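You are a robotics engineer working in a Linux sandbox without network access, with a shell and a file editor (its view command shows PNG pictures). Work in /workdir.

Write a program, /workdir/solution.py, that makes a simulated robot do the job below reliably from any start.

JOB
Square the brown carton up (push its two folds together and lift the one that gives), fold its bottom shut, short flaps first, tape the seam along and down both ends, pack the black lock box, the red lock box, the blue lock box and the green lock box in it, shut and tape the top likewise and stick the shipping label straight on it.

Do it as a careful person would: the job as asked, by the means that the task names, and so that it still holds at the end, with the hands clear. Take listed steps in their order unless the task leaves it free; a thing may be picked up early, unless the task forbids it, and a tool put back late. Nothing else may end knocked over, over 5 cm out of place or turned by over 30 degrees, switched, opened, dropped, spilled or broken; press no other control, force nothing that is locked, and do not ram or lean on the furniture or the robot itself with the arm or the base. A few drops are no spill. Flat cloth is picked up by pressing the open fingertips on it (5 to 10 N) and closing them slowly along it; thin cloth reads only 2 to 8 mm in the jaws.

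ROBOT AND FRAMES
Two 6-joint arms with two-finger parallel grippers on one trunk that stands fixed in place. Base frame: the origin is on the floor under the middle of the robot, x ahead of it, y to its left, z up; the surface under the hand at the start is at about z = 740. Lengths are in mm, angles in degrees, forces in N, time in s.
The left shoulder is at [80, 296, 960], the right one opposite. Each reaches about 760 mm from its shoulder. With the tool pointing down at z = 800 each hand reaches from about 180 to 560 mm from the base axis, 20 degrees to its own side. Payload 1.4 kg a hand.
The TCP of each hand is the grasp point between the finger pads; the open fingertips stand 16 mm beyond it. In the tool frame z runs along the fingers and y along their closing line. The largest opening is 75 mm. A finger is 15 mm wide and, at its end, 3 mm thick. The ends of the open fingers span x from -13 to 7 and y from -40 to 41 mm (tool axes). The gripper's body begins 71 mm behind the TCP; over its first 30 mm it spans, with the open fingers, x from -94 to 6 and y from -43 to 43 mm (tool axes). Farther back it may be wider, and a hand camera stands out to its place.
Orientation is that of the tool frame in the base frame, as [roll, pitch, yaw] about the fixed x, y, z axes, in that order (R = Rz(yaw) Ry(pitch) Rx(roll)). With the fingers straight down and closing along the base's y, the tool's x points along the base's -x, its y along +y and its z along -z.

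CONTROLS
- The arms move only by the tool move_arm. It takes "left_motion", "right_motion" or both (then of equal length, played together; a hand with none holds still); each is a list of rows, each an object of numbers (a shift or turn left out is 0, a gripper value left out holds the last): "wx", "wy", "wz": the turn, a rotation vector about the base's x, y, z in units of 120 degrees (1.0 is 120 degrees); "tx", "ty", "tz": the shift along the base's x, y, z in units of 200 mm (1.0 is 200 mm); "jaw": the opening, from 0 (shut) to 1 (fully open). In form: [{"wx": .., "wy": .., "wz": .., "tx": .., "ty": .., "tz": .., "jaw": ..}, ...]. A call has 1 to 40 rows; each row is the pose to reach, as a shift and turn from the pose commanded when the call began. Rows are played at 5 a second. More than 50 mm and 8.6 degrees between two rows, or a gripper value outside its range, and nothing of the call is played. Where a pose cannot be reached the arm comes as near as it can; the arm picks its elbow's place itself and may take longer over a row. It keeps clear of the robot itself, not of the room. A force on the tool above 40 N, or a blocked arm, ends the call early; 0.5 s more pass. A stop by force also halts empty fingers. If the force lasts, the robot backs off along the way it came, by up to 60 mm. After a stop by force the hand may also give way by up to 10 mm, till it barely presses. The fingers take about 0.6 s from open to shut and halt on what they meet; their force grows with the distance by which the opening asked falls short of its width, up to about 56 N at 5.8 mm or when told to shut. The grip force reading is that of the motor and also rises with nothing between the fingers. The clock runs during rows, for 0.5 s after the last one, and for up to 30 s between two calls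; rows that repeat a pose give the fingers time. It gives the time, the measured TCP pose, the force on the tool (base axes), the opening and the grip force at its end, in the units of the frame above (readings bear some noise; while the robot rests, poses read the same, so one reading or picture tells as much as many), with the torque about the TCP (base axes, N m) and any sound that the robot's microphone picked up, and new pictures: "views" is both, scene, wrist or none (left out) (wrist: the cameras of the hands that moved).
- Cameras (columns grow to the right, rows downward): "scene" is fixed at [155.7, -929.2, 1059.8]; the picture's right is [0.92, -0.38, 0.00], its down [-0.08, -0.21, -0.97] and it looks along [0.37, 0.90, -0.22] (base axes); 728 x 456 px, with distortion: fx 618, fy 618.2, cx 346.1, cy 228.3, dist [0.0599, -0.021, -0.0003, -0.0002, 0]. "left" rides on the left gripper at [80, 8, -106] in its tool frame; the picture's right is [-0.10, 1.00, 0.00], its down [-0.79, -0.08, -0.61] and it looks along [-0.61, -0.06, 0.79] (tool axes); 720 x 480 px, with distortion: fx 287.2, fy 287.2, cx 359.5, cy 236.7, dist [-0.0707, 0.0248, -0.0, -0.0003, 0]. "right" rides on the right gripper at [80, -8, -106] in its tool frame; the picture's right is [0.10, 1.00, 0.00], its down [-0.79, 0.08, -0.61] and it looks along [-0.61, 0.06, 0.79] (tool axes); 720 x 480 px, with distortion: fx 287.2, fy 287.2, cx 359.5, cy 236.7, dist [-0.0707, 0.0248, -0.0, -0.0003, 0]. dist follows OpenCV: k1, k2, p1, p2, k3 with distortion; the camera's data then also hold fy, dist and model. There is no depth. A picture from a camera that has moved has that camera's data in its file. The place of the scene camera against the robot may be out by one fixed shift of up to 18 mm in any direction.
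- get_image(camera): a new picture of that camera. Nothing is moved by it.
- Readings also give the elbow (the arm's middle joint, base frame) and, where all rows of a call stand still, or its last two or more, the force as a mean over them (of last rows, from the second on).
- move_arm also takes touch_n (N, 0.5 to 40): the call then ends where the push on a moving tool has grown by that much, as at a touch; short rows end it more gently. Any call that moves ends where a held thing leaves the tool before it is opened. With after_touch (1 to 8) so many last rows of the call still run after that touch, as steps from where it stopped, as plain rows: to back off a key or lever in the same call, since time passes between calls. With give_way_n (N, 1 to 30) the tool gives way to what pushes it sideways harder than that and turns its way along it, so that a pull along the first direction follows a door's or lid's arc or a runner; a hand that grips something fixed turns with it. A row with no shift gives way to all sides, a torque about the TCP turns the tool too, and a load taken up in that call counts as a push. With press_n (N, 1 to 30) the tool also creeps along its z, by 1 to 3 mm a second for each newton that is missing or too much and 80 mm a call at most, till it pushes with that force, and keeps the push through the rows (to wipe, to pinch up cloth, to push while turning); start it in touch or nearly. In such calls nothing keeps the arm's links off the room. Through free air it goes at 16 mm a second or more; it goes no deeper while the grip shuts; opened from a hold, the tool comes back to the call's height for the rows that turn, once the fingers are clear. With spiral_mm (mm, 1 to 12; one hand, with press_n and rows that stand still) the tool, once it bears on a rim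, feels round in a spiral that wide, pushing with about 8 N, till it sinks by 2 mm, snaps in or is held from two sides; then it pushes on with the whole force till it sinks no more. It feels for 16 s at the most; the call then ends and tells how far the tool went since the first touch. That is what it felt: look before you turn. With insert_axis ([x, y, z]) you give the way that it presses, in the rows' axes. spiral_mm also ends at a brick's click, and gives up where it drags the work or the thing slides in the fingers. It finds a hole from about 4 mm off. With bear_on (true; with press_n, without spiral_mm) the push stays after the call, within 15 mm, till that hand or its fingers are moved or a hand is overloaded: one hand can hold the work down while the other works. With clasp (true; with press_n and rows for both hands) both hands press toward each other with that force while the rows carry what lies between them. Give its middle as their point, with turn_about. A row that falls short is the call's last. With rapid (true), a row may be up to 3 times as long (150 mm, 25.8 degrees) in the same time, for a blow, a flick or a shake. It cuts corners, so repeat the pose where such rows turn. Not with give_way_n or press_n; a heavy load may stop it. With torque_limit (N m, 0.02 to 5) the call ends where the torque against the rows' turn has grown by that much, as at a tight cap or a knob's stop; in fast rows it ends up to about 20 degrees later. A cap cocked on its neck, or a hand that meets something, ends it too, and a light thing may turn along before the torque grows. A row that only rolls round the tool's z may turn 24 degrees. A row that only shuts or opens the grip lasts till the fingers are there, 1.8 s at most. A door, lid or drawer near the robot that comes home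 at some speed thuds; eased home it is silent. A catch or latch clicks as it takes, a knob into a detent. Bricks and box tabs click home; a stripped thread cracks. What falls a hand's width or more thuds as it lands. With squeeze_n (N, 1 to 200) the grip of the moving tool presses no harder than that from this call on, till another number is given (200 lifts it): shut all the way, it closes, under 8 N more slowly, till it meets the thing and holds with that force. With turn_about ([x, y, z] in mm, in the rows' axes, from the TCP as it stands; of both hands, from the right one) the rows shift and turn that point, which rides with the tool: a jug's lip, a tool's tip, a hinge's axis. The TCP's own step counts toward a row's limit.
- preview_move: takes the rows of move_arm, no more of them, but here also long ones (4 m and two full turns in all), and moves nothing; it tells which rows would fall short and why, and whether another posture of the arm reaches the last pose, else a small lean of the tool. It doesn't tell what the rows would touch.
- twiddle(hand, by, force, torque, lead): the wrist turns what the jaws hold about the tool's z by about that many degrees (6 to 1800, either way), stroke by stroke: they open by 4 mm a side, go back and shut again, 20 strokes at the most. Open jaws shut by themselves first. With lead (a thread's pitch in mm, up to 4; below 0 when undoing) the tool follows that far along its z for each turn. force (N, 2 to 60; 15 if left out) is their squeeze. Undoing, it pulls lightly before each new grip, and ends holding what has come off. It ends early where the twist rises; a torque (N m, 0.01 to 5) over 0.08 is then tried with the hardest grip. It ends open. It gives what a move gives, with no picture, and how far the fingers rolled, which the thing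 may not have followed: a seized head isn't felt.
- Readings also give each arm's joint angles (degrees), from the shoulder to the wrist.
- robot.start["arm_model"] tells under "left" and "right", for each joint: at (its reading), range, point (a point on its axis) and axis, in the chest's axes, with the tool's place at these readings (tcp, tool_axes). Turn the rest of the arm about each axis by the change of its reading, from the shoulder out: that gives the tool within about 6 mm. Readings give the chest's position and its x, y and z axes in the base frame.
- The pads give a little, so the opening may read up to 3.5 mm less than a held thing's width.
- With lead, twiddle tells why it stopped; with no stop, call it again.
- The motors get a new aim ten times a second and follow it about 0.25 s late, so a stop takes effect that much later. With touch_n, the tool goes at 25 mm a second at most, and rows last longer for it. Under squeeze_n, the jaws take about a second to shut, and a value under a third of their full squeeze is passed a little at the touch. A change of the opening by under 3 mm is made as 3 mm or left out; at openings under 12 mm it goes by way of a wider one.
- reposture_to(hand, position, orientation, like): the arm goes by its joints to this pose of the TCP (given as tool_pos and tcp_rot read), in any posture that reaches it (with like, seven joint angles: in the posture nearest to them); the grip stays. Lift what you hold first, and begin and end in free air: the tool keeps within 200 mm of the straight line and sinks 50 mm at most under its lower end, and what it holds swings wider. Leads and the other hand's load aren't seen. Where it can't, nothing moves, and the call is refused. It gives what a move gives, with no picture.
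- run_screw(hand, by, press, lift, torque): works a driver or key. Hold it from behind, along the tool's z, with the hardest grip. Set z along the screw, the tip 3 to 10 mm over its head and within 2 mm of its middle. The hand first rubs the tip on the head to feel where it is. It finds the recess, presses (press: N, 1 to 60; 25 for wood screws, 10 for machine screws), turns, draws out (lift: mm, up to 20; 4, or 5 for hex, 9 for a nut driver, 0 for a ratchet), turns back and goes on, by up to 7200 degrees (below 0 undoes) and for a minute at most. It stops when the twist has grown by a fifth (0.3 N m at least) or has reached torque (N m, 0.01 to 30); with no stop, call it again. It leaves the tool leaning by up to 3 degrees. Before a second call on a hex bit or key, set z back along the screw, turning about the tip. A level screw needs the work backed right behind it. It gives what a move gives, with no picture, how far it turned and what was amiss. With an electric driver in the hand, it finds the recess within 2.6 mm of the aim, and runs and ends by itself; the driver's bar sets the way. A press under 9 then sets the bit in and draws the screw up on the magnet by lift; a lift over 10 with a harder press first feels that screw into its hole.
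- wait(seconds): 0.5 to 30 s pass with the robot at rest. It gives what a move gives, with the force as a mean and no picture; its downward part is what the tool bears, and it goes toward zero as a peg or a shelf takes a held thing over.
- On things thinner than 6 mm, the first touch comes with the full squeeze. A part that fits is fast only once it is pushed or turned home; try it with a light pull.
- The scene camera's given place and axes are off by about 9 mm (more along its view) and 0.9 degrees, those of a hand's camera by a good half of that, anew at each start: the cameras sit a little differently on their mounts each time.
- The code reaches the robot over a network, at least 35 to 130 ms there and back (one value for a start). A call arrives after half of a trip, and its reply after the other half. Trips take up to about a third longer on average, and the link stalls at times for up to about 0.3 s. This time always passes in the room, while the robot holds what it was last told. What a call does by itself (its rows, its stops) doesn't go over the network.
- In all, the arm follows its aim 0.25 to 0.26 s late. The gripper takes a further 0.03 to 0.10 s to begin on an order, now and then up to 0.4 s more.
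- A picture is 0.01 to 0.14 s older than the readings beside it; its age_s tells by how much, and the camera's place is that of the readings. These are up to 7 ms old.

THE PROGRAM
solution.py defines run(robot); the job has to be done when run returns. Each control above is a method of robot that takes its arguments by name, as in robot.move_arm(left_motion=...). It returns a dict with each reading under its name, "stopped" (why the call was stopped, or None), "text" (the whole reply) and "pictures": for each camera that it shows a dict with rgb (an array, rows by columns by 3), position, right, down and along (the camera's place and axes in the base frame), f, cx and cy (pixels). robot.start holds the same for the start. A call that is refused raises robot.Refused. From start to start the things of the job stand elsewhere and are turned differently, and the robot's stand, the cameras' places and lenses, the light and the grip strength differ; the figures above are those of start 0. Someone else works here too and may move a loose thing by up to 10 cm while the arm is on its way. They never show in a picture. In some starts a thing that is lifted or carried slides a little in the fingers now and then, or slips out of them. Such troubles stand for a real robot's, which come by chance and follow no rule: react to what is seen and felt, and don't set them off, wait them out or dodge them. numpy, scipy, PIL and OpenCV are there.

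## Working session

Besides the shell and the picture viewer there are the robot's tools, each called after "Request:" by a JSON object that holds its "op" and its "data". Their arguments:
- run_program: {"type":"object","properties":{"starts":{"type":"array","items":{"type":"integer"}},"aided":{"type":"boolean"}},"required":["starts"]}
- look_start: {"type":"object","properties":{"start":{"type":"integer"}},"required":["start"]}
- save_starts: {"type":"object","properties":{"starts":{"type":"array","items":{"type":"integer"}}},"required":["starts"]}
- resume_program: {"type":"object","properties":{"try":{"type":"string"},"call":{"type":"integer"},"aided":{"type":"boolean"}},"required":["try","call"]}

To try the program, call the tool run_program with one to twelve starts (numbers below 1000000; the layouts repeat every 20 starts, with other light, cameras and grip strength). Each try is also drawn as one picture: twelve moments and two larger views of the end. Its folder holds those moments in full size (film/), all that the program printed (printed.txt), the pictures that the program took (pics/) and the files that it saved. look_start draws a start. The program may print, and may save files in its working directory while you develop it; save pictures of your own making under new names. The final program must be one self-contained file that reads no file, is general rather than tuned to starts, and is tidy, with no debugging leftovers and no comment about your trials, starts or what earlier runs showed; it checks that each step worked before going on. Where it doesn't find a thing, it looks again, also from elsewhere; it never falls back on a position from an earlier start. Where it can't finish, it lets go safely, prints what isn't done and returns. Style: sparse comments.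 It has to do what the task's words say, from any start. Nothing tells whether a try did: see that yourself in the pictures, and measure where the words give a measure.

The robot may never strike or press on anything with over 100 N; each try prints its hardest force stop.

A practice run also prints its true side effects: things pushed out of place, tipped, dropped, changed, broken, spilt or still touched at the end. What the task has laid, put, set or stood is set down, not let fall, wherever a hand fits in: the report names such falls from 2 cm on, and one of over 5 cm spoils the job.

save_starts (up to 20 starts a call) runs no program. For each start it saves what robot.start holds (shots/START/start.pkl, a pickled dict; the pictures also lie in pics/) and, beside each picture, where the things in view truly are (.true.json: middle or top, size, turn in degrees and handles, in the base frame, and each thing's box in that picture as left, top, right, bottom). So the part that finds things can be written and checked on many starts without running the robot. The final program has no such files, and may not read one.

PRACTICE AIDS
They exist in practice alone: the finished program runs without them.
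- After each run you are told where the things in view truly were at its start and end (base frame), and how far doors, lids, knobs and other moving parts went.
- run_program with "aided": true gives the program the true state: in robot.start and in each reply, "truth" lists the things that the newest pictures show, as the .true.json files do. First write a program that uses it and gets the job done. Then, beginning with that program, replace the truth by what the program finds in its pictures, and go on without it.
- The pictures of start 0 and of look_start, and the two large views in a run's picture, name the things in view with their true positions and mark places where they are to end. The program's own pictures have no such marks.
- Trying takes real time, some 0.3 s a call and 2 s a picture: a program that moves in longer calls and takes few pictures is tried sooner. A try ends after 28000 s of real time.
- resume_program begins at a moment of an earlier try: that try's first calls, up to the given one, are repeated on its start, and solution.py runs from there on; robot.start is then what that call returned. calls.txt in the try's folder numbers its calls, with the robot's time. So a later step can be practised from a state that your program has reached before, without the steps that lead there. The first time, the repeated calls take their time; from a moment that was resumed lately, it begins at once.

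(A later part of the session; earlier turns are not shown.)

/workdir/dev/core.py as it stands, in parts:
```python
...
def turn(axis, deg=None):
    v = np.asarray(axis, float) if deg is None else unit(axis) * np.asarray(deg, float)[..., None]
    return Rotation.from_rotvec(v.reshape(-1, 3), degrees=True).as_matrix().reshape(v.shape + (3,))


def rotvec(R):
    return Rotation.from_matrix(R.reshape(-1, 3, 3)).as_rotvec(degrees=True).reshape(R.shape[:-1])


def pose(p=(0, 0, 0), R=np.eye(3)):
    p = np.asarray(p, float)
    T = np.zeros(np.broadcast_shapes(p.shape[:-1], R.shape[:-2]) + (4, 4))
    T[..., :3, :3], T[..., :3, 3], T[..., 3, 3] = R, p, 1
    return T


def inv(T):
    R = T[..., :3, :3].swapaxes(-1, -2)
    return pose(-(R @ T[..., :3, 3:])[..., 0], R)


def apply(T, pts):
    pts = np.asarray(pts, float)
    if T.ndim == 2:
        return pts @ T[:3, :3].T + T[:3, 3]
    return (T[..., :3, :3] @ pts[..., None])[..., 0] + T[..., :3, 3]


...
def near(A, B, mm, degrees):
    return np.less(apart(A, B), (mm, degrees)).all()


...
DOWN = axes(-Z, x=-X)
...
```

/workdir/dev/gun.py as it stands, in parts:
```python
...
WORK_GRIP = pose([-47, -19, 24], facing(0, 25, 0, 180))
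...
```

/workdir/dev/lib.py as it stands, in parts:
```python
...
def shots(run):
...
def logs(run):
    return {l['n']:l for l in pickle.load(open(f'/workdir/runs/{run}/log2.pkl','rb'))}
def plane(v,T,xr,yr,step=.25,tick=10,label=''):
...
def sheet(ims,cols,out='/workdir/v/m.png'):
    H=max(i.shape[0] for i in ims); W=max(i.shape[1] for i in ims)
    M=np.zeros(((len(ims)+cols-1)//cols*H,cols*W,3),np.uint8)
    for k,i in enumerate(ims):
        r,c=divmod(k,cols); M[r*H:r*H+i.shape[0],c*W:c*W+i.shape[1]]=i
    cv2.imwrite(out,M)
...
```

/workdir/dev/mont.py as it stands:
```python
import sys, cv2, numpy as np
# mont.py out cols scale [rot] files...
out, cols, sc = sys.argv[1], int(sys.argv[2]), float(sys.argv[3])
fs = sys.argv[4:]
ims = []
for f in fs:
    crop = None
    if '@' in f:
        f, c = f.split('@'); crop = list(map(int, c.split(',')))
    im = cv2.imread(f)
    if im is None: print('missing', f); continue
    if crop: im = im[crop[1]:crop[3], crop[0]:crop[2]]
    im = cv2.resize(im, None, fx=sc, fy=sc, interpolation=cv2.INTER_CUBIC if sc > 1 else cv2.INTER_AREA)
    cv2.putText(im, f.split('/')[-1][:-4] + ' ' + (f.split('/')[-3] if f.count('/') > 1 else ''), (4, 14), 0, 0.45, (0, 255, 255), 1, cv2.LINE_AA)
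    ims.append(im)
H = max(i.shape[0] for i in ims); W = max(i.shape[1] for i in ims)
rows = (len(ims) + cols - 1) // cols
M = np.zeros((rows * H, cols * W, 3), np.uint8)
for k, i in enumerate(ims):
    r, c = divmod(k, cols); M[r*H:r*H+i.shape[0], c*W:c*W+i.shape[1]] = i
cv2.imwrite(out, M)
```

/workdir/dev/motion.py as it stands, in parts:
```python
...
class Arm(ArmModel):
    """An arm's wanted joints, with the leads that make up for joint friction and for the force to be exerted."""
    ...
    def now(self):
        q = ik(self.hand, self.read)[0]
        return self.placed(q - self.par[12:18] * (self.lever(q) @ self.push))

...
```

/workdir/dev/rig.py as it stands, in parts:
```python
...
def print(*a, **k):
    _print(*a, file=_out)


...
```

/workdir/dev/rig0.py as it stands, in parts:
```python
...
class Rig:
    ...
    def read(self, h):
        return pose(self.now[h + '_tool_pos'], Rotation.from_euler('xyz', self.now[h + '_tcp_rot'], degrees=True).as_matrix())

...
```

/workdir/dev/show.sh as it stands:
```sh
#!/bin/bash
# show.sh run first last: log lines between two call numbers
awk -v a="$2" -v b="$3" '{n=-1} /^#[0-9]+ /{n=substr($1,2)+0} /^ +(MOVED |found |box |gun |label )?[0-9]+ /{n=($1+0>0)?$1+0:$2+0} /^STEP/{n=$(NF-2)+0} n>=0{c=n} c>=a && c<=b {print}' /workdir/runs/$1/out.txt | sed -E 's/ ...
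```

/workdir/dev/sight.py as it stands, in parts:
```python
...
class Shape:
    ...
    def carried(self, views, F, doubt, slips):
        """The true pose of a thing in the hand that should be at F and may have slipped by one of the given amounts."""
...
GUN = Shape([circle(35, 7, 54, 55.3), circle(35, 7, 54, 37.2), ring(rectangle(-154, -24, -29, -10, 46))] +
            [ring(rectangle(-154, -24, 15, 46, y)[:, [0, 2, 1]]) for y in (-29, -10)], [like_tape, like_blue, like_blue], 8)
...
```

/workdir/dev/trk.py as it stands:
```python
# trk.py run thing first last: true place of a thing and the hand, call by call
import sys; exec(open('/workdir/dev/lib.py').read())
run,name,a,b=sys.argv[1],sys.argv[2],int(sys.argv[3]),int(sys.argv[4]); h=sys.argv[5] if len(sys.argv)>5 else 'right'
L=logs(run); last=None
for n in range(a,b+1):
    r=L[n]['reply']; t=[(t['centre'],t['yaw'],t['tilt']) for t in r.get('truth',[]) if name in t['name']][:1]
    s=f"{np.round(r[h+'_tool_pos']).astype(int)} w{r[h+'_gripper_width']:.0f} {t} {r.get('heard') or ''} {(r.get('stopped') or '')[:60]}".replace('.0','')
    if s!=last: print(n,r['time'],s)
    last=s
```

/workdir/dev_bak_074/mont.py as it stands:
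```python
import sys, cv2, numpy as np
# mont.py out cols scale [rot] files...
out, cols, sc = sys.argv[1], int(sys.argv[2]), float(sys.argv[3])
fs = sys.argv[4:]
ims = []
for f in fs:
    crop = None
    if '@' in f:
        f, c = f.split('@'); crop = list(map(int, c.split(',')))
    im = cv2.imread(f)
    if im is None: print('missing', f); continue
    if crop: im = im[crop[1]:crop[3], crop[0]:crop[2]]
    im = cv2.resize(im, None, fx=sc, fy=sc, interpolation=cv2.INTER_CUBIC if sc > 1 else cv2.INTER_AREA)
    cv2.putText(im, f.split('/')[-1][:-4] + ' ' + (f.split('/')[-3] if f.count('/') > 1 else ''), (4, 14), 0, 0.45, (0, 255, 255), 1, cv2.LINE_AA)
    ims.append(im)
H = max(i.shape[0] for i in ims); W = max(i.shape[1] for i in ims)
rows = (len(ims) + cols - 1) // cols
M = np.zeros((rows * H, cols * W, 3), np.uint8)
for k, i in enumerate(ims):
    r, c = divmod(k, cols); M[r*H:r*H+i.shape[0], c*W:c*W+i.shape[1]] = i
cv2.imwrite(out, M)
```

```bash
mkdir -p /workdir/v; cd /workdir; cat > dev/t_slide.py <<'E'
exec(open('/workdir/dev/lib.py').read())
import re
for s in sys.argv[2:]:
    run='081_start'+s; S=shots(run); L=logs(run); print('==',s)
    txt=open(f'/workdir/runs/{run}/out.txt').read()
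    base=None; last=-9
    for m in re.finditer(r"   gun (\d+) \S+ \('err', array\(\[(.*?)\]\), \S+, (\d+)\)",txt):
        n=int(m.group(1)); l=L[n]
        if (n,'r') not in S: continue
        a=Arm('right',np.eye(4)@pose([300,-300,900],DOWN)); a.__dict__.update(l['arms']['right'])
        first=L[n-1]['arms']['right']['load'] is None
        if first: grip=l['memo']['grip']
        F=a.now@inv(grip); v=S[n,'r']
        pd=float(sys.argv[1])
        seen,share,length=GUN.carried([v],F,[8,.5,6,.5,pd,.5],[[x,0,z,0,0,0] for x in (0,-10,10) for z in (0,-8)])
        D=inv(F)@seen; d=apply(D,[35,7,54])-[35,7,54]
        if first: base=d
        print(n,'W' if near(grip,WORK_GRIP,1,1) else '-', 'first' if first else '     ',d,d-base,round(rotvec(D[:3,:3])[1],1),round(share,2),round(length),' true',m.group(2),m.group(3))
E
for s in 227 229 230 232 234 235 237; do python3 dev/t_slide.py 0.3 $s > v/sl$s.txt 2>&1 & done; wait; cat v/sl2*.txt | cut -c1-130
```

```text
== 227
48 - first [-11.1   0.1   3.8] [0. 0. 0.] 0.1 0.91 160  true 2.7, 0.3, 2.1 0
49 -       [-10.4   0.1   4.1] [0.7 0.  0.4] 0.1 0.86 152  true 1.1, 4.1, 1.9 1
105 W first [ 4.  -0.4 -1.6] [0. 0. 0.] 0.0 0.91 336  true -2.7,  0.3,  2.9 1
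106 W       [ 5.3 -0.2 -1.8] [ 1.2  0.2 -0.2] 0.0 0.92 339  true  1.2, -1.4,  3.5 90
113 W       [ 4.2 -0.3 -1.8] [ 0.2  0.1 -0.2] 0.0 0.84 318  true -3.2, -1.5,  0.1 11
164 W first [ 2.8 -0.1 -0.6] [0. 0. 0.] -0.0 0.88 326  true -2.5,  0.4,  2.1 1
165 W       [ 3.9 -0.4 -1.6] [ 1.  -0.3 -1.1] -0.0 0.84 311  true  0.2, -1.1,  1.6 90
172 W       [ 2.9  0.  -0.8] [ 0.1  0.1 -0.3] 0.0 0.82 308  true -3.7, -2. ,  0.2 10
229 W first [ 8.5 -0.6  2.4] [0. 0. 0.] 0.0 0.89 307  true -4.7, -4.7, -2.  3
230 W       [ 9.3 -0.8  2.3] [ 0.7 -0.1 -0.1] 0.0 0.84 282  true 4.7, 0.7, 7.9 89
274 W       [ 9.3 -0.5  2.1] [ 0.7  0.1 -0.3] 0.0 0.89 284  true -6.3, -7.1, -1.  2
293 W first [12.1 -0.2  6.6] [0. 0. 0.] 0.0 0.86 248  true -6.7, -8.2, -5.1 3
294 W       [13.3 -0.2  5.1] [ 1.3 -0.  -1.4] 0.0 0.89 270  true  2.9, -0.1,  4.3 77
301 W       [12.2 -0.2  6.6] [ 0.1 -0.1  0. ] 0.0 0.8 261  true -3.7, -4.3, -1.1 14
321 W first [ 9.9 -0.   6.6] [0. 0. 0.] 0.0 0.86 254  true -5.2, -7.2, -6.1 4
322 W       [11.  -0.1  5.9] [ 1.1 -0.1 -0.7] 0.0 0.87 258  true 3. , 0.6, 0.6 85
329 W       [10.3 -0.1  6.7] [ 0.4 -0.1  0.2] 0.0 0.84 256  true -2.3, -1. , -0.3 5
== 229
70 - first [-18.4  -0.   -0.5] [0. 0. 0.] 0.1 0.82 190  true 0.5, 0.5, 0.8 1
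71 -       [ 2.2 -0.2  5.3] [20.6 -0.2  5.7] 0.0 0.76 218  true -1.2, -1.6,  0.8 1
127 W first [ 1.2 -0.1 -1.7] [0. 0. 0.] -0.0 0.91 450  true -1.1,  1. ,  0.  1
128 W       [ 2.1  0.  -1.4] [0.9 0.1 0.3] 0.0 0.95 366  true  1.4, -3.6, -2.7 90
166 W       [ 1.5  0.  -1.7] [0.3 0.1 0. ] 0.0 0.92 454  true -2.2, -1.1, -1.4 1
344 W first [ 1.2 -0.2 -4.1] [0. 0. 0.] 0.0 0.89 456  true -0.9,  1.5,  1.9 0
345 W       [ 1.8  0.  -4. ] [0.6 0.2 0.1] -0.0 0.98 382  true -0.6, -4.6, -2.9 90
383 W       [  5.1   0.  -11. ] [ 3.9  0.2 -6.9] 0.1 0.87 475  true -3.1, -3.1,  7.  4
393 - first [-2.1 -0.1  4.9] [0. 0. 0.] 0.0 0.78 224  true 1. , 3. , 1.2 0
394 -       [-2.1 -0.1  1.2] [ 0.1  0.  -3.7] 0.0 0.76 232  true 4.8, 1.5, 1.  1
== 230
68 - first [2.  0.  6.5] [0. 0. 0.] 0.0 0.85 176  true 0.4, 0.5, 1.8 1
69 -       [2.3 0.  7.9] [0.3 0.  1.4] 0.0 0.85 176  true -1.1,  1.1,  1.3 1
125 W first [3.  1.2 0.9] [0. 0. 0.] 0.0 0.88 344  true -3.1, -0.2, -0.7 1
126 W       [4.1 0.9 0.7] [ 1.1 -0.4 -0.2] 0.0 0.89 348  true  0.5, -2.5,  3.  81
133 W       [2.9 1.4 1.1] [-0.1  0.1  0.2] 0.0 0.88 347  true -4.7, -3.1,  0.9 10
177 W first [0.8 1.5 0.3] [0. 0. 0.] 0.0 0.89 348  true -1.3,  0.9,  0.8 1
178 W       [2.4 1.5 0.7] [ 1.6 -0.   0.4] 0.0 0.86 336  true -0.8, -0.5,  0.  90
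185 W       [0.8 1.5 1.3] [-0.1  0.   1.1] 0.0 0.89 349  true -3.5, -1.7,  1.7 10
231 W first [ 1.5  1.1 -0.3] [0. 0. 0.] 0.1 0.9 352  true -1.5,  0.6,  1.3 1
232 W       [ 2.5  1.3 -1.3] [ 1.   0.2 -1. ] 0.0 0.87 341  true -1.6, -0.3, -0.3 90
270 W       [ 1.2  1.3 -0.3] [-0.3  0.2  0. ] 0.0 0.89 349  true -2.3, -1.8,  1.9 1
400 - first [2.4 0.  6.9] [0. 0. 0.] 0.0 0.88 176  true -1.3,  3. ,  4.2 0
401 -       [2.5 0.  6.8] [ 0.1  0.  -0. ] 0.0 0.85 176  true -0.2,  2.7,  3.3 1
451 W first [1.3 0.8 0.4] [0. 0. 0.] 0.0 0.89 347  true -1.6,  1. ,  0.5 1
452 W       [ 2.7  1.  -0.1] [ 1.4  0.1 -0.4] 0.0 0.87 349  true -0.2, -0.9, -0.4 90
490 W       [1.2 1.2 1. ] [-0.1  0.4  0.6] 0.0 0.96 375  true -2.1, -0.9,  0.3 1
500 - first [2.  0.  8.6] [0. 0. 0.] 0.1 0.88 176  true -1.4,  2.8,  1.6 0
501 -       [ 1.9 -0.   7. ] [-0.1 -0.  -1.6] 0.0 0.85 176  true 1.6, 0.6, 0.9 1
== 232
58 - first [-9.   0.1  2. ] [0. 0. 0.] 0.1 0.92 184  true 0.1, 1. , 3.8 1
59 -       [-25.    0.2   0.2] [-16.    0.1  -1.7] 0.1 0.84 174  true -3.9, -0.6,  3.  1
115 W first [ 3.7  0.6 -1.4] [0. 0. 0.] 0.0 0.9 361  true -3.5,  0. ,  2.2 1
116 W       [ 4.4  0.2 -0.7] [ 0.7 -0.4  0.7] 0.1 0.93 394  true -0.5, -1. ,  3.1 90
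153 W       [ 4.   0.8 -1. ] [0.3 0.2 0.4] 0.0 0.91 357  true -4. , -2. ,  1.2 1
326 W first [ 2.7  0.6 -1.8] [0. 0. 0.] 0.1 0.91 364  true -2.8,  0.6,  2.8 1
327 W       [ 3.6  0.3 -1.7] [ 0.9 -0.3  0.1] 0.1 0.9 368  true -0.6, -1.8,  2.2 90
365 W       [ 3.   0.7 -2.1] [ 0.3  0.1 -0.3] 0.1 0.9 360  true -5. , -1.9,  1.8 1
375 - first [-16.8   0.1   3. ] [0. 0. 0.] 0.1 0.84 168  true -2.1,  2.3,  4.1 0
376 -       [ 0.1 -0.   4.2] [16.9 -0.1  1.2] 0.0 0.87 160  true 1.4, 2.5, 4.2 1
== 234
78 - first [-20.5   0.1   3.4] [0. 0. 0.] 0.1 0.94 165  true 1.3, 1.9, 1.9 1
79 -       [-13.5   0.    6.4] [ 7.  -0.1  2.9] 0.0 0.91 160  true -1. ,  1.7,  0.9 0
132 W first [ 4.4  0.7 -1.7] [0. 0. 0.] 0.0 0.9 346  true -2.4,  0.9,  2.5 1
133 W       [ 4.6  0.6 -1.8] [ 0.2 -0.1 -0.1] 0.0 0.9 347  true -0.3, -1.2,  2.5 90
171 W       [10.8  0.3 -7. ] [ 6.4 -0.4 -5.3] 0.0 0.85 321  true -9.7, -3.9,  5.7 2
343 W first [ 3.8  0.6 -1.3] [0. 0. 0.] 0.0 0.9 347  true -2.1,  1. ,  2.3 1
344 W       [ 4.1  0.7 -1.8] [ 0.4  0.1 -0.4] 0.0 0.91 350  true -1.1, -1.4,  2.  90
351 W       [ 3.9  0.4 -1.8] [ 0.2 -0.2 -0.4] 0.0 0.9 346  true -5. , -0.3,  0.6 10
389 W first [ 3.3  0.1 -3.5] [0. 0. 0.] 0.1 0.9 354  true -2.2,  1.2,  3.5 1
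390 W       [ 3.9  0.  -3.6] [ 0.7 -0.  -0.1] 0.1 0.91 356  true  0.5, -1.9,  2.6 82
397 W       [ 3.4  0.3 -3.4] [0.2 0.2 0.1] 0.1 0.91 357  true -4.3, -1.3,  0.3 9
435 W first [ 6.1  0.  -1.8] [0. 0. 0.] 0.0 0.9 345  true -4.4, -0.3,  1.5 1
436 W       [ 6.3  0.3 -1.7] [0.2 0.3 0.2] 0.0 0.88 338  true -0.1, -0.6,  3.4 90
443 W       [ 5.8  0.1 -1.4] [-0.3  0.1  0.4] 0.0 0.88 332  true -3.8, -0.4, -0.2 10
481 W first [ 4.   0.1 -3. ] [0. 0. 0.] 0.0 0.9 346  true -2.8,  0.4,  3.  1
482 W       [ 8.7  0.5 -5.9] [ 4.7  0.4 -2.9] 0.0 0.87 340  true -1.4, -2.2,  6.1 84
489 W       [ 8.4 -0.1 -4.6] [ 4.4 -0.1 -1.7] 0.0 0.87 341  true -6.4, -1.3,  1.6 7
534 W first [ 4.  -0.1 -1.9] [0. 0. 0.] 0.0 0.9 345  true -3.5,  1.1,  1.7 1
== 235
58 - first [-2.4  0.   0.3] [0. 0. 0.] 0.1 0.77 208  true 1.6, 3.1, 1.6 1
59 -       [-0.2  0.   0.6] [ 2.2 -0.   0.3] 0.1 0.66 200  true 0.6, 3.2, 0.8 0
115 W first [ 3.8 -0.  -0.7] [0. 0. 0.] 0.0 0.93 445  true -2.7,  0.9, -1.2 1
116 W       [ 3.9 -0.  -0.7] [ 0.1 -0.  -0. ] 0.0 0.99 413  true  1.5, -0.5, -0.4 90
155 W       [ 9.9  0.4 -5.5] [ 6.1  0.4 -4.8] 0.0 0.92 442  true -8.5, -5.4,  2.8 2
337 W first [ 2.4  0.4 -2.5] [0. 0. 0.] 0.0 0.94 460  true -1.8,  2.2,  1.3 1
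338 W       [ 3.8  0.6 -8. ] [ 1.4  0.2 -5.5] 0.1 0.92 396  true -5.2, -4.9, -0.3 93
376 W       [ 3.2  0.4 -7.9] [ 0.9  0.  -5.4] 0.1 0.95 478  true -3.2, -0. ,  5.9 2
386 - first [-0.2  0.   2.7] [0. 0. 0.] 0.1 0.68 189  true 0.1, 2.7, 0.4 0
387 -       [-6.5  0.   2.7] [-6.3 -0.   0. ] 0.1 0.79 182  true -0.7,  0.7,  0.6 1
== 237
58 - first [-11.4  -0.    3.4] [0. 0. 0.] 0.0 1.0 168  true 0.5, 2.7, 2.7 0
59 -       [-12.6   0.    4.3] [-1.2  0.1  0.9] 0.1 0.93 156  true -1.3,  3.1,  2.3 1
115 W first [ 1.6  0.2 -1.5] [0. 0. 0.] 0.0 0.99 379  true -2. ,  2.1,  1.8 1
116 W       [ 1.8  0.3 -2.1] [ 0.1  0.1 -0.6] 0.0 0.99 389  true  0.4, -1.9, -0.9 90
153 W       [ 1.3  0.  -1.4] [-0.4 -0.1  0.1] 0.1 0.92 354  true -3.1,  0.8,  1.6 1
344 W first [ 0.9 -0.1 -1.5] [0. 0. 0.] 0.1 0.93 363  true -1.5,  3.5,  2.1 1
345 W       [ 1.6  0.1 -2.4] [ 0.7  0.1 -0.9] 0.0 0.99 389  true  0.4, -1.2, -1.5 90
383 W       [ 5.1  0.1 -9.6] [ 4.2  0.1 -8.1] 0.1 0.86 360  true -3.9, -1. ,  9.8 4
393 - first [-12.7   0.1   2.1] [0. 0. 0.] 0.1 1.0 168  true -1.4,  4.8,  3.2 0
394 -       [-14.4   0.    3.3] [-1.7 -0.   1.2] 0.0 1.0 176  true 3.6, 2. , 2.2 1
```

```bash
cd /workdir; dev/show.sh 081_start231 20 70 | cut -c1-210 | head -90; grep -h "^drag\|^clear\|^square" runs/081_start239/out.txt | cut -c1-150 | head; grep -l "^drag" runs/07*/out.txt runs/08*/out.txt
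```

```text
 box 22 black 54.9 ('err', array([0.4, -2.8, 1.2]), 0.6, 1) F [0.2 -0.3 -0.1]
 in hand black [0.7 1.1 -1.9] [-0.2 -0.7 -0.3] 1.0 160
 box 23 black 54.9 ('err', array([8.2, -2.2, 3.2]), 0.0, 1) F [0.9 -0 -3]
 found 27 black lock box [588.9 241.5 -0.1] [(0.93, 241)] err [9.2 -0 -0.3] 
move blue right 27.79 0 [610 -185 -140]
 found 29 blue lock box [521.4 -84.8 128.4] [(1.0, 260)] err [0.4 0.9 0.1] 
 close [0.1 -0.1 -0.2] 1.0 260
#32 | l [240.6 328.5 972.3] err [-5.1 -1.5 -2.1] F [0.5 0.2 1] w 74.9 | r [515.2 -77.1 814.7] err [1.2 -1.5 1] F [-0 0.3 -0.3] w 37.0 stopped: stopped in row 6 (right hand): the held thing left the tool; the co
Trouble with making room: stopped in row 6 (right hand): the held thing left the tool; the commanded pose is now the measured one
TROUBLE at 32
 found 40 blue lock box [530.2 -85.4 125.9] [(0.57, 149), (1.0, 260)] err [11.2 -1.7 -0.3] 
STEP 1 making room 41 135.4 28
work [410 -115 39] 87.39 116.99
move blue right 27.70 0 [610 -185 -140]
 found 42 blue lock box [519 -82.6 125.8] [(1.0, 260)] err [-0 1.1 -0.4] 
 close [0.1 -0.1 -0.2] 1.0 260
 in hand blue [-5.6 -0.3 -1] [-0.2 0.7 -0.3] 1.0 160
 box 45 blue 54.9 ('err', array([1.8, -1.7, -0.7]), -0.2, 0) F [-0.2 0.2 0.7]
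 in hand blue [-0.7 -0.4 -0.9] [0.1 0.4 -0] 1.0 160
 box 46 blue 54.9 ('err', array([2.1, 0.3, -1.9]), -0.2, 1) F [0.2 0.1 -1.7]
 MOVED 48 blue lock box [-6 -1 -12] 0 0
 found 50 blue lock box [608.9 -191.1 -140.7] [(1.0, 260)] err [0.5 -0.8 0.1] 
STEP 2 squaring the carton up 50 155.8 29
square [376.6 -213.5 -53.4] [(15.575, 33)] [] -999
square [466.2 -49.4 -23.4] [(15.575, 33)] [(15.0, 136)] 49.74
square [454.2 -49.4 -23.4] [(15.575, 33)] [(15.0, 136)] 49.74
clear []
 found 51 brown carton [377.7 -213.8 -53.4] [(0.88, 1758)] err [0.2 -1.6 0.4] 
drag [377.7 -213.8 -53.4] [466.2 -49.4 -23.4] right 15.0 100 0 0 -75
 MOVED 57 brown carton [88 117 0] -27 0
 MOVED 57 blue lock box [34 15 0] -3 0
 MOVED 59 brown carton [38 18 0] -19 0
 MOVED 59 blue lock box [2 -9 0] 9 0
Trouble with squaring the carton up: the flat carton cannot be found
TROUBLE at 64
STEP 2 squaring the carton up 70 203.0 32
square [466.2 -49.4 -23.4] [(15.575, 33)] [(15.0, 136)] 49.74
move blue right 27.66 0 [260 -360 80]
square [ 326.8 -165.9  -29.4] [] [(-7.495484528200034, 49)] -999
square [ 454.5 -153.   -59.4] [(14.775, 105)] [(9.401422326209266, 59)] 44.17642232620926
square [ 442.5 -153.   -59.4] [(14.775, 105)] [(5.625704516721367, 54)] 40.40070451672137
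clear []
drag [ 326.5 -166.9  -29.4] [ 454.5 -153.   -59.4] right 15.0 120 0 0 -75
square [ 445.7 -152.7  -51. ] [(15.575, 33)] [(11.083333333333332, 14)] 46.65833333333333
runs/078_start142/out.txt
runs/078_start184/out.txt
runs/078_start206/out.txt
runs/081_start228/out.txt
runs/081_start229/out.txt
runs/081_start230/out.txt
runs/081_start231/out.txt
runs/081_start232/out.txt
runs/081_start234/out.txt
runs/081_start235/out.txt
runs/081_start236/out.txt
runs/081_start237/out.txt
runs/081_start239/out.txt
```

```bash
cd /workdir; for f in $(grep -l "^drag" runs/07*/out.txt runs/08*/out.txt); do echo $f; awk '/^drag/{print; d=1} d&&/found .* brown carton/{print; d=0}' $f | cut -c1-130; done; dev/show.sh 081_start231 51 60 | grep '^#' | cut -c1-250; python3 dev/trk.py 081_start231 "brown carton" 50 62 | head -20
```

```text
runs/078_start142/out.txt
drag carton [381.6 -90.7   0.2] [ 460.6 -160.9  -29.6] right 15.0 120 0 [  0 -75   8]
  found 28 brown carton [ 441.3 -146.7  -14.5] [(0.95, 1895)] err [-1.1 -2.4  0.4] 
runs/078_start184/out.txt
drag carton [306.8 -85.5  -4.7] [455.5 -65.8   5. ] right 15.0 120 0 [  0 -75   8]
  found 27 brown carton [447.  -68.3   6.2] [(0.97, 2058)] err [-3.9 -3.2  0.1] 
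runs/078_start206/out.txt
drag carton [359.3 -82.2  -0.4] [457.7 -82.2  -0.1] right 15.0 120 0 [  0 -75   8]
  found 37 brown carton [452.4 -83.1  -2. ] [(0.94, 1996)] err [-1.9 -1.6  0.5] 
drag blue [640.5 -82.2 176.2] [580.5 -62.2 146.2] left 4.094532770618898 -40 50 [ 0.  0. 36.]
drag blue [644.6 -81.6 178.7] [584.6 -61.6 148.7] left 3.666666666666666 -20 50 [20.  0. 36.]
drag blue [645.1 -81.6 179.1] [585.1 -61.6 149.1] left 3.666666666666666 -20 50 [20.  0. 36.]
drag blue [645.6 -81.8 178.8] [585.6 -61.8 148.8] left 3.666666666666666 -20 50 [20.  0. 36.]
runs/081_start228/out.txt
drag [ 354.2 -145.6   28.6] [457.7 -97.2   8.7] right 15.0 120 0 0 -75
  found 38 brown carton [ 439.6 -114.2   19.5] [(0.95, 2312)] err [-2.5 -1.5  0.5] 
runs/081_start229/out.txt
drag [ 348.8 -150.7   26.4] [ 455.4 -104.8    7. ] right 15.0 120 0 0 -75
  found 27 brown carton [ 442.6 -119.4   15.8] [(0.94, 1987)] err [-1.  -2.6  0.5] 
drag [ 441.8 -119.9   16.1] [455.4 -97.    5.8] right 15.0 120 0 0 -75
  found 39 brown carton [ 446.1 -105.5   16.1] [(0.95, 2047)] err [-1.4 -2.7  0.8] 
runs/081_start230/out.txt
drag [428.5 -65.8   0.4] [452.1 -76.7  31.3] right 15.0 80 0 0 -75
  found 27 brown carton [463.6 -68.6  15.7] [(0.95, 1867)] err [-2.  -2.3  0.2] 
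runs/081_start231/out.txt
drag [ 377.7 -213.8  -53.4] [466.2 -49.4 -23.4] right 15.0 100 0 0 -75
  found 92 brown carton [507.6  57.8 -10.6] [(0.2, 239), (0.65, 903), (0.66, 901), (0.47, 722), (0.65, 891)] err None 
runs/081_start232/out.txt
drag [409.7 -35.9  24.1] [457.4 -50.    4.2] right 15.0 120 0 0 -75
  found 27 brown carton [446.8 -50.2  11.1] [(0.98, 2171)] err [-3.3 -2.6  1. ] 
runs/081_start234/out.txt
drag [ 326.9 -117.3   10.1] [457.9 -93.6  -0.1] right 15.0 120 0 0 -75
  found 37 brown carton [438.9 -95.6   7.3] [(0.94, 1991)] err [-3.3 -1.9  1. ] 
drag [443.8 -93.5   7.7] [458.9 -95.6   7.3] right 15.0 120 0 0 -75
  found 47 brown carton [449.5 -95.4   7.8] [(0.94, 2016)] err [-2.6 -1.8  0.5] 
runs/081_start235/out.txt
drag [ 422.4 -124.6   -5.6] [ 463.7 -105.9   -5.2] right 15.0 120 0 0 -75
  found 27 brown carton [ 463.9 -110.1   -4.6] [(0.97, 1999)] err [-2.9 -1.4  1.1] 
runs/081_start236/out.txt
drag [ 280.6 -119.9    7.1] [475.1 -77.1  -3.4] right 15.0 120 0 0 -75
  found 41 brown carton [455.5 -85.    7.9] [(0.96, 2078)] err [-2.6 -2.3  1.2] 
runs/081_start237/out.txt
drag [407.2 -89.9  -2.8] [467.9 -90.   -2.5] right 15.0 120 0 0 -75
  found 27 brown carton [462.  -91.   -2.1] [(0.96, 2040)] err [-2.8 -1.9  0.8] 
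runs/081_start239/out.txt
drag [ 326.5 -166.9  -29.4] [ 454.5 -153.   -59.4] right 15.0 120 0 0 -75
  found 48 brown carton [ 445.7 -152.7  -51. ] [(0.99, 2047)] err [-2.5 -1.4  0.2] Traceback (most recent call last):
  File "/workdir/dev/trk.py", line 6, in <module>
    r=L[n]['reply']; t=[(t['centre'],t['yaw'],t['tilt']) for t in r.get('truth',[]) if name in t['name']][:1]
                         ~^^^^^^^^^^
KeyError: 'centre'
```

```bash
cd /workdir; dev/show.sh 081_start233 146 166 | cut -c1-200 | head -30; ls runs/081_start233/c15[0-9]* runs/081_start233/c16[0-9]*; python3 dev/trk.py 081_start233 "tape gun" 146 160; python3 dev/trk.py 081_start234 "tape gun" 533 548;  python3 dev/trk.py 081_start239 "tape gun" 174 180; python3 dev/trk.py 081_start239 "tape gun" 434 475
```

```text
#148 | l [397.8 7.5 936.4] err [0.5 -1.4 -1.5] F [-0.2 0.7 0.1] w 36.0 | r [464.7 -394.1 842.7] err [-95.1 -13.9 37.8] F [6.5 7.5 37.6] w 0.0 stopped: stopped in row 25 (right hand): the held thing le
Trouble with folding and taping the bottom: stopped in row 25 (right hand): the held thing left the tool; the commanded pose is now the measured one
TROUBLE at 148
 inspect 156 [(0.91, 3585), (0.64, 1980), (0.74, 2585), (0.7, 2986), (0.41, 1304), (0.91, 3557)] (array([414.3, -88.4, 43.4, -0.9, 87.8, 89.7, 87.9, 89.5]), 0.90, 3584.56, False, 75.0)
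 K [410.9 -88.6 861.2] yaw 42.2 rw=90
RECOVERY failed 159
 inspect 165 [(0.91, 3577), (0.62, 2011), (0.73, 2457), (0.66, 2902), (0.41, 1298), (0.91, 3575)] (array([414 , -87.7, 43.2, -0.8, 87.9, 89.7, 88.5, 85.3]), 0.89, 3740.91, False, 75.0)
 K [410.9 -88.6 861.2] yaw 42.2 rw=90
STEP 4 folding and taping the bottom 166 409.8 54
move gun [440 -480 60] -50 -20 180 28.0
 stays [-1.2 -1.5 0.2] 0.02 16
Trouble with folding and taping the bottom: the tape gun cannot be found
TROUBLE at 170
 inspect 176 [(0.9, 3716), (0.66, 2146), (0.74, 2441), (0.69, 2842), (0.43, 1342), (0.9, 3582)] (array([414.2, -88 , 43.3, -0.9, 87.9, 89.3, 88.8, 83.8]), 0.89, 3745.75, False, 75.0)
 K [410.9 -88.6 861.2] yaw 42.2 rw=90
runs/081_start233/c156_left.png
runs/081_start233/c156_right.png
runs/081_start233/c157_right.png
runs/081_start233/c158_right.png
runs/081_start233/c159_right.png
runs/081_start233/c165_left.png
runs/081_start233/c165_right.png
runs/081_start233/c167_right.png
runs/081_start233/c168_right.png
runs/081_start233/c169_right.png
146 356.4 [ 282   62 1132] w22 [([291, 42, 1102], -47, 90)]  
147 358.1 [ 283   62 1132] w22 [([292, 42, 1103], -46, 90)]  
148 365.5 [ 496 -524  977] w0 [([514, -544, 767], 148, 176)]  stopped in row 25 (right hand): the held thing left the tool
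149 366.9 [ 500 -524  981] w0 [([513, -545, 767], 147, 176)]  
150 367.9 [ 499 -524  980] w0 [([513, -545, 767], 147, 176)]  
151 369.0 [ 499 -524  980] w0 [([512, -547, 767], 147, 175)]  
152 370.1 [ 499 -524  980] w0 [([512, -547, 767], 147, 174)]  
153 372.1 [ 498 -524  980] w0 [([512, -548, 767], 147, 174)]  
154 373.3 [ 488 -519  999] w0 [([512, -548, 767], 147, 174)]  
155 375.0 [ 486 -520 1074] w0 []  
156 379.9 [ 271 -171 1082] w0 []  
157 386.8 [ 450 -513  946] w0 [([511, -553, 767], 147, 175)]  
158 389.6 [ 445 -467  998] w0 [([512, -553, 767], 146, 176)]  
159 393.1 [ 342 -540  998] w0 [([510, -555, 767], 146, 175)]  
160 394.9 [ 342 -540  998] w0 [([510, -556, 768], 146, 174)]  
533 1273.2 [ 498 -565  765] w22 [([515, -517, 769], 49, 0)]  
534 1274.8 [ 499 -562  791] w22 [([515, -515, 793], 49, 1)]  
535 1279.0 [ 539 -513  979] w0 []  stopped in row 10 (right hand): the held thing left the tool
536 1280.4 [ 542 -508  987] w0 []  
537 1281.4 [ 541 -513  983] w0 []  
538 1282.6 [ 541 -512  983] w0 []  
541 1287.1 [ 532 -512 1005] w0 []  
542 1288.9 [ 530 -511 1074] w0 []  
543 1292.0 [ 293 -218 1033] w0 []  
544 1297.4 [ 484 -474  949] w0 [([451, -670, 767], 99, 176)]  
545 1300.1 [ 468 -428 1002] w0 []  
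546 1303.7 [ 376 -516 1001] w0 []  
548 1306.8 [ 376 -516 1001] w0 [([451, -670, 767], 99, 176)]  
174 419.4 [ 261  -33 1148] w22 [([285, -64, 1105], -38, 91)]  
175 428.7 [  84 -567  829] w22 [([139, -544, 821], 1, 12)]  
176 430.6 [  56 -558  817] w0 [([102, -577, 769], -17, 0)]  stopped in row 4 (right hand): the held thing left the tool;
177 432.1 [  64 -560  826] w0 [([102, -577, 769], -17, 0)]  
178 433.1 [  57 -558  818] w0 [([102, -577, 769], -17, 0)]  
180 435.4 [  58 -558  818] w0 [([102, -577, 769], -17, 0)]  
434 1051.5 [  53 -596  800] w22 [([125, -585, 799], -9, 4)]  
435 1053.2 [  48 -513  801] w22 [([116, -531, 801], -34, 4)]  
436 1055.0 [  51 -525  768] w22 [([119, -543, 771], -34, 2)]  
437 1056.0 [  51 -524  767] w22 [([119, -543, 771], -34, 2)]  
438 1057.8 [  51 -525  768] w50 [([118, -544, 769], -35, 0)]  
441 1062.2 [  51 -524  768] w50 [([118, -544, 769], -35, 0)]  
442 1063.4 [  48 -508  792] w50 [([118, -544, 769], -35, 0)]  
443 1065.2 [  49 -508  862] w50 [([118, -544, 769], -35, 0)]  
444 1068.6 [ 286 -205 1035] w50 []  
445 1074.5 [ 236 -318  986] w50 [([118, -544, 769], -35, 0)]  
446 1077.5 [  48 -578  824] w50 [([118, -544, 769], -35, 0)]  
447 1080.4 [  75 -504  948] w50 [([118, -544, 769], -35, 0)]  
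448 1082.9 [  46 -506  824] w50 [([118, -544, 769], -35, 0)]  
449 1084.7 [  45 -506  759] w50 [([118, -544, 769], -35, 0)]  
450 1086.5 [  44 -507  759] w22 [([124, -534, 769], -34, 0)]  
451 1087.9 [  46 -509  795] w22 [([124, -535, 805], -34, 0)]  
452 1089.0 [  33 -490  788] w22 [([112, -514, 803], -33, 4)]  
453 1090.8 [  32 -491  758] w22 [([112, -516, 774], -33, 4)]  
454 1091.6 [  33 -491  758] w22 [([112, -516, 773], -34, 4)]  
458 1097.1 [  33 -483  775] w22 [([111, -509, 791], -34, 5)]  
459 1098.9 [  34 -486  848] w22 [([110, -510, 869], -34, 9)]  
460 1102.4 [ 280 -228 1024] w22 [([351, -215, 1060], 1, 21)]  
461 1108.3 [ 229 -336  976] w22 [([302, -318, 1009], 1, 17)]  
462 1112.2 [ 229 -336  976] w22 [([302, -318, 1008], 1, 17)]  
467 1131.0 [ 229 -336  975] w22 [([302, -318, 1008], 1, 17)]  
468 1133.0 [ 363 -234  987] w22 [([417, -186, 1023], 29, 20)]  
469 1138.0 [ 372 -257 1009] w22 [([407, -333, 1013], -75, 9)]  
470 1139.5 [ 372 -257 1009] w22 [([407, -333, 1014], -75, 9)]  
471 1143.5 [ 372 -258 1010] w22 [([408, -333, 1014], -75, 9)]  
472 1144.9 [ 411 -239  886] w44 [([570, -319, 768], -118, 176)] thud 
473 1146.1 [ 410 -238  854] w44 [([569, -319, 767], -118, 176)]  
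474 1147.7 [ 410 -240  851] w44 [([569, -319, 767], -118, 176)]  
475 1148.7 [ 408 -238  854] w44 [([569, -319, 767], -118, 176)]  
```

```bash
cd /workdir; python3 dev/mont.py v/m.png 2 1 runs/081_start233/c157_right.png runs/081_start233/c158_right.png runs/081_start233/c159_right.png runs/081_start234/c544_right.png
```

```text
(no output)
```

View /workdir/v/m.png

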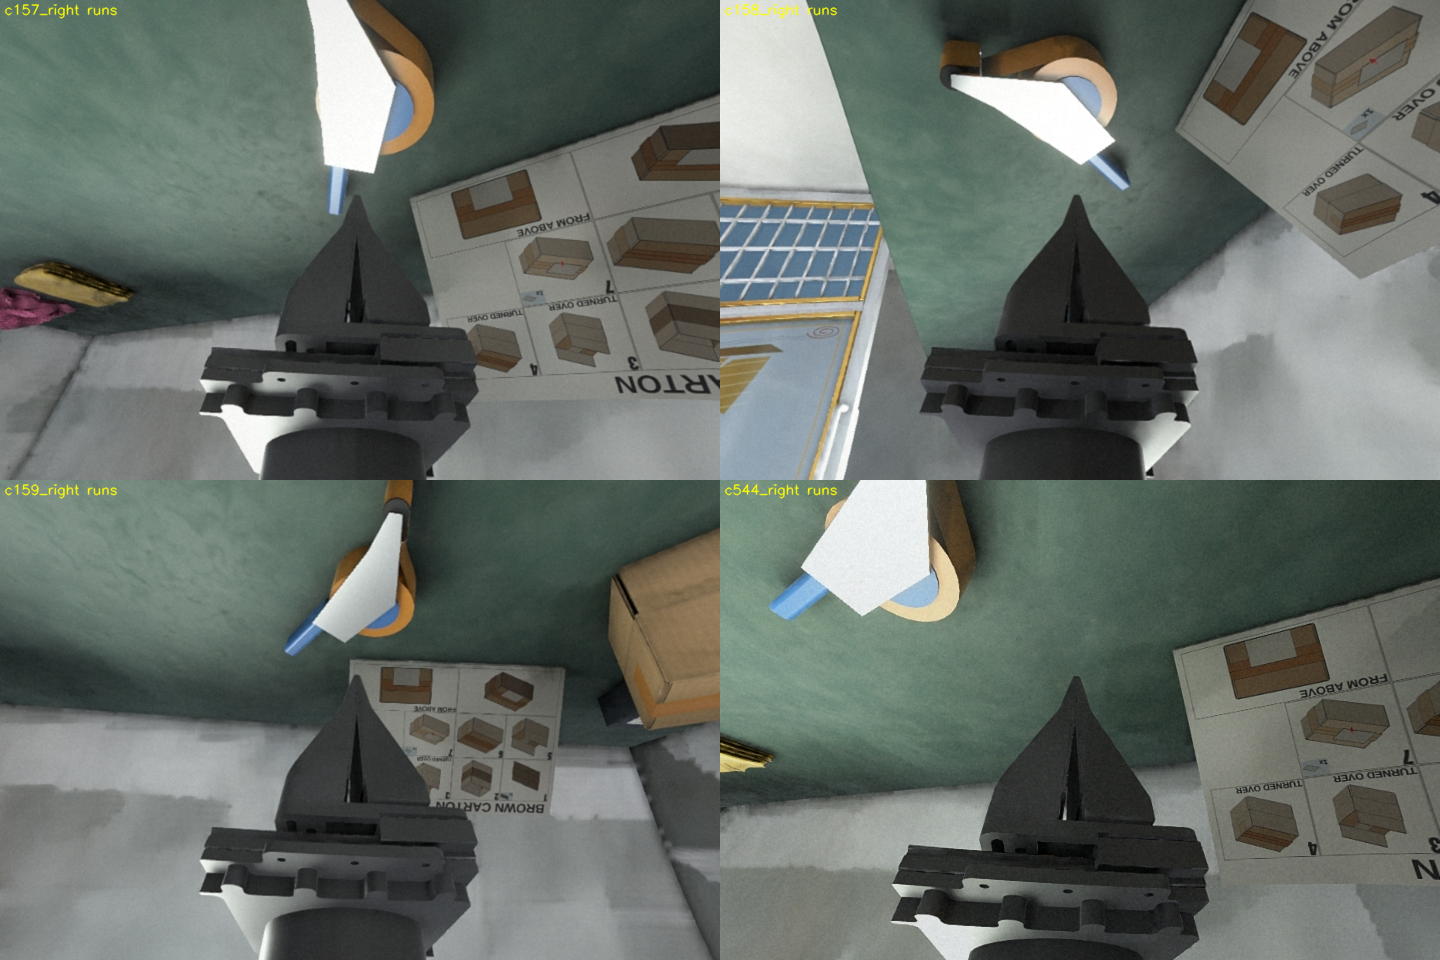

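```bash
cd /workdir; cat > dev/t_ud.py <<'E'
exec(open('/workdir/dev/lib.py').read())
ims=[]
for run,n in (('081_start233',158),('081_start233',159),('081_start233',157),('081_start234',544)):
    S=shots(run); L=logs(run); l=L[n]; v=S[n,'r']
    t=[t for t in l['reply']['truth'] if 'tape gun' in t['name']][0]
    if n==158: print(t)
    G=l['memo']['gauge']
    F=G@pose(t['centre'],turn(Z,t['yaw'])@turn(X,180))@pose(-29*Z)
    for z in (0,15):
        ims.append(plane(v,F@pose(z*Z),(-170,180),(-80,70),.5,10,f'{n} z{z}'))
sheet(ims,2)
E
python3 dev/t_ud.py
```

```text
{'name': 'blue tape gun', 'centre': [512.0, -553.0, 767.0], 'size': [307.0, 125.0, 58.0], 'yaw': 146.0, 'tilt': 176, 'foot_top_z': [727.0, 807.0], 'handles': [[580.0, -619.0, 761.0]]}
```

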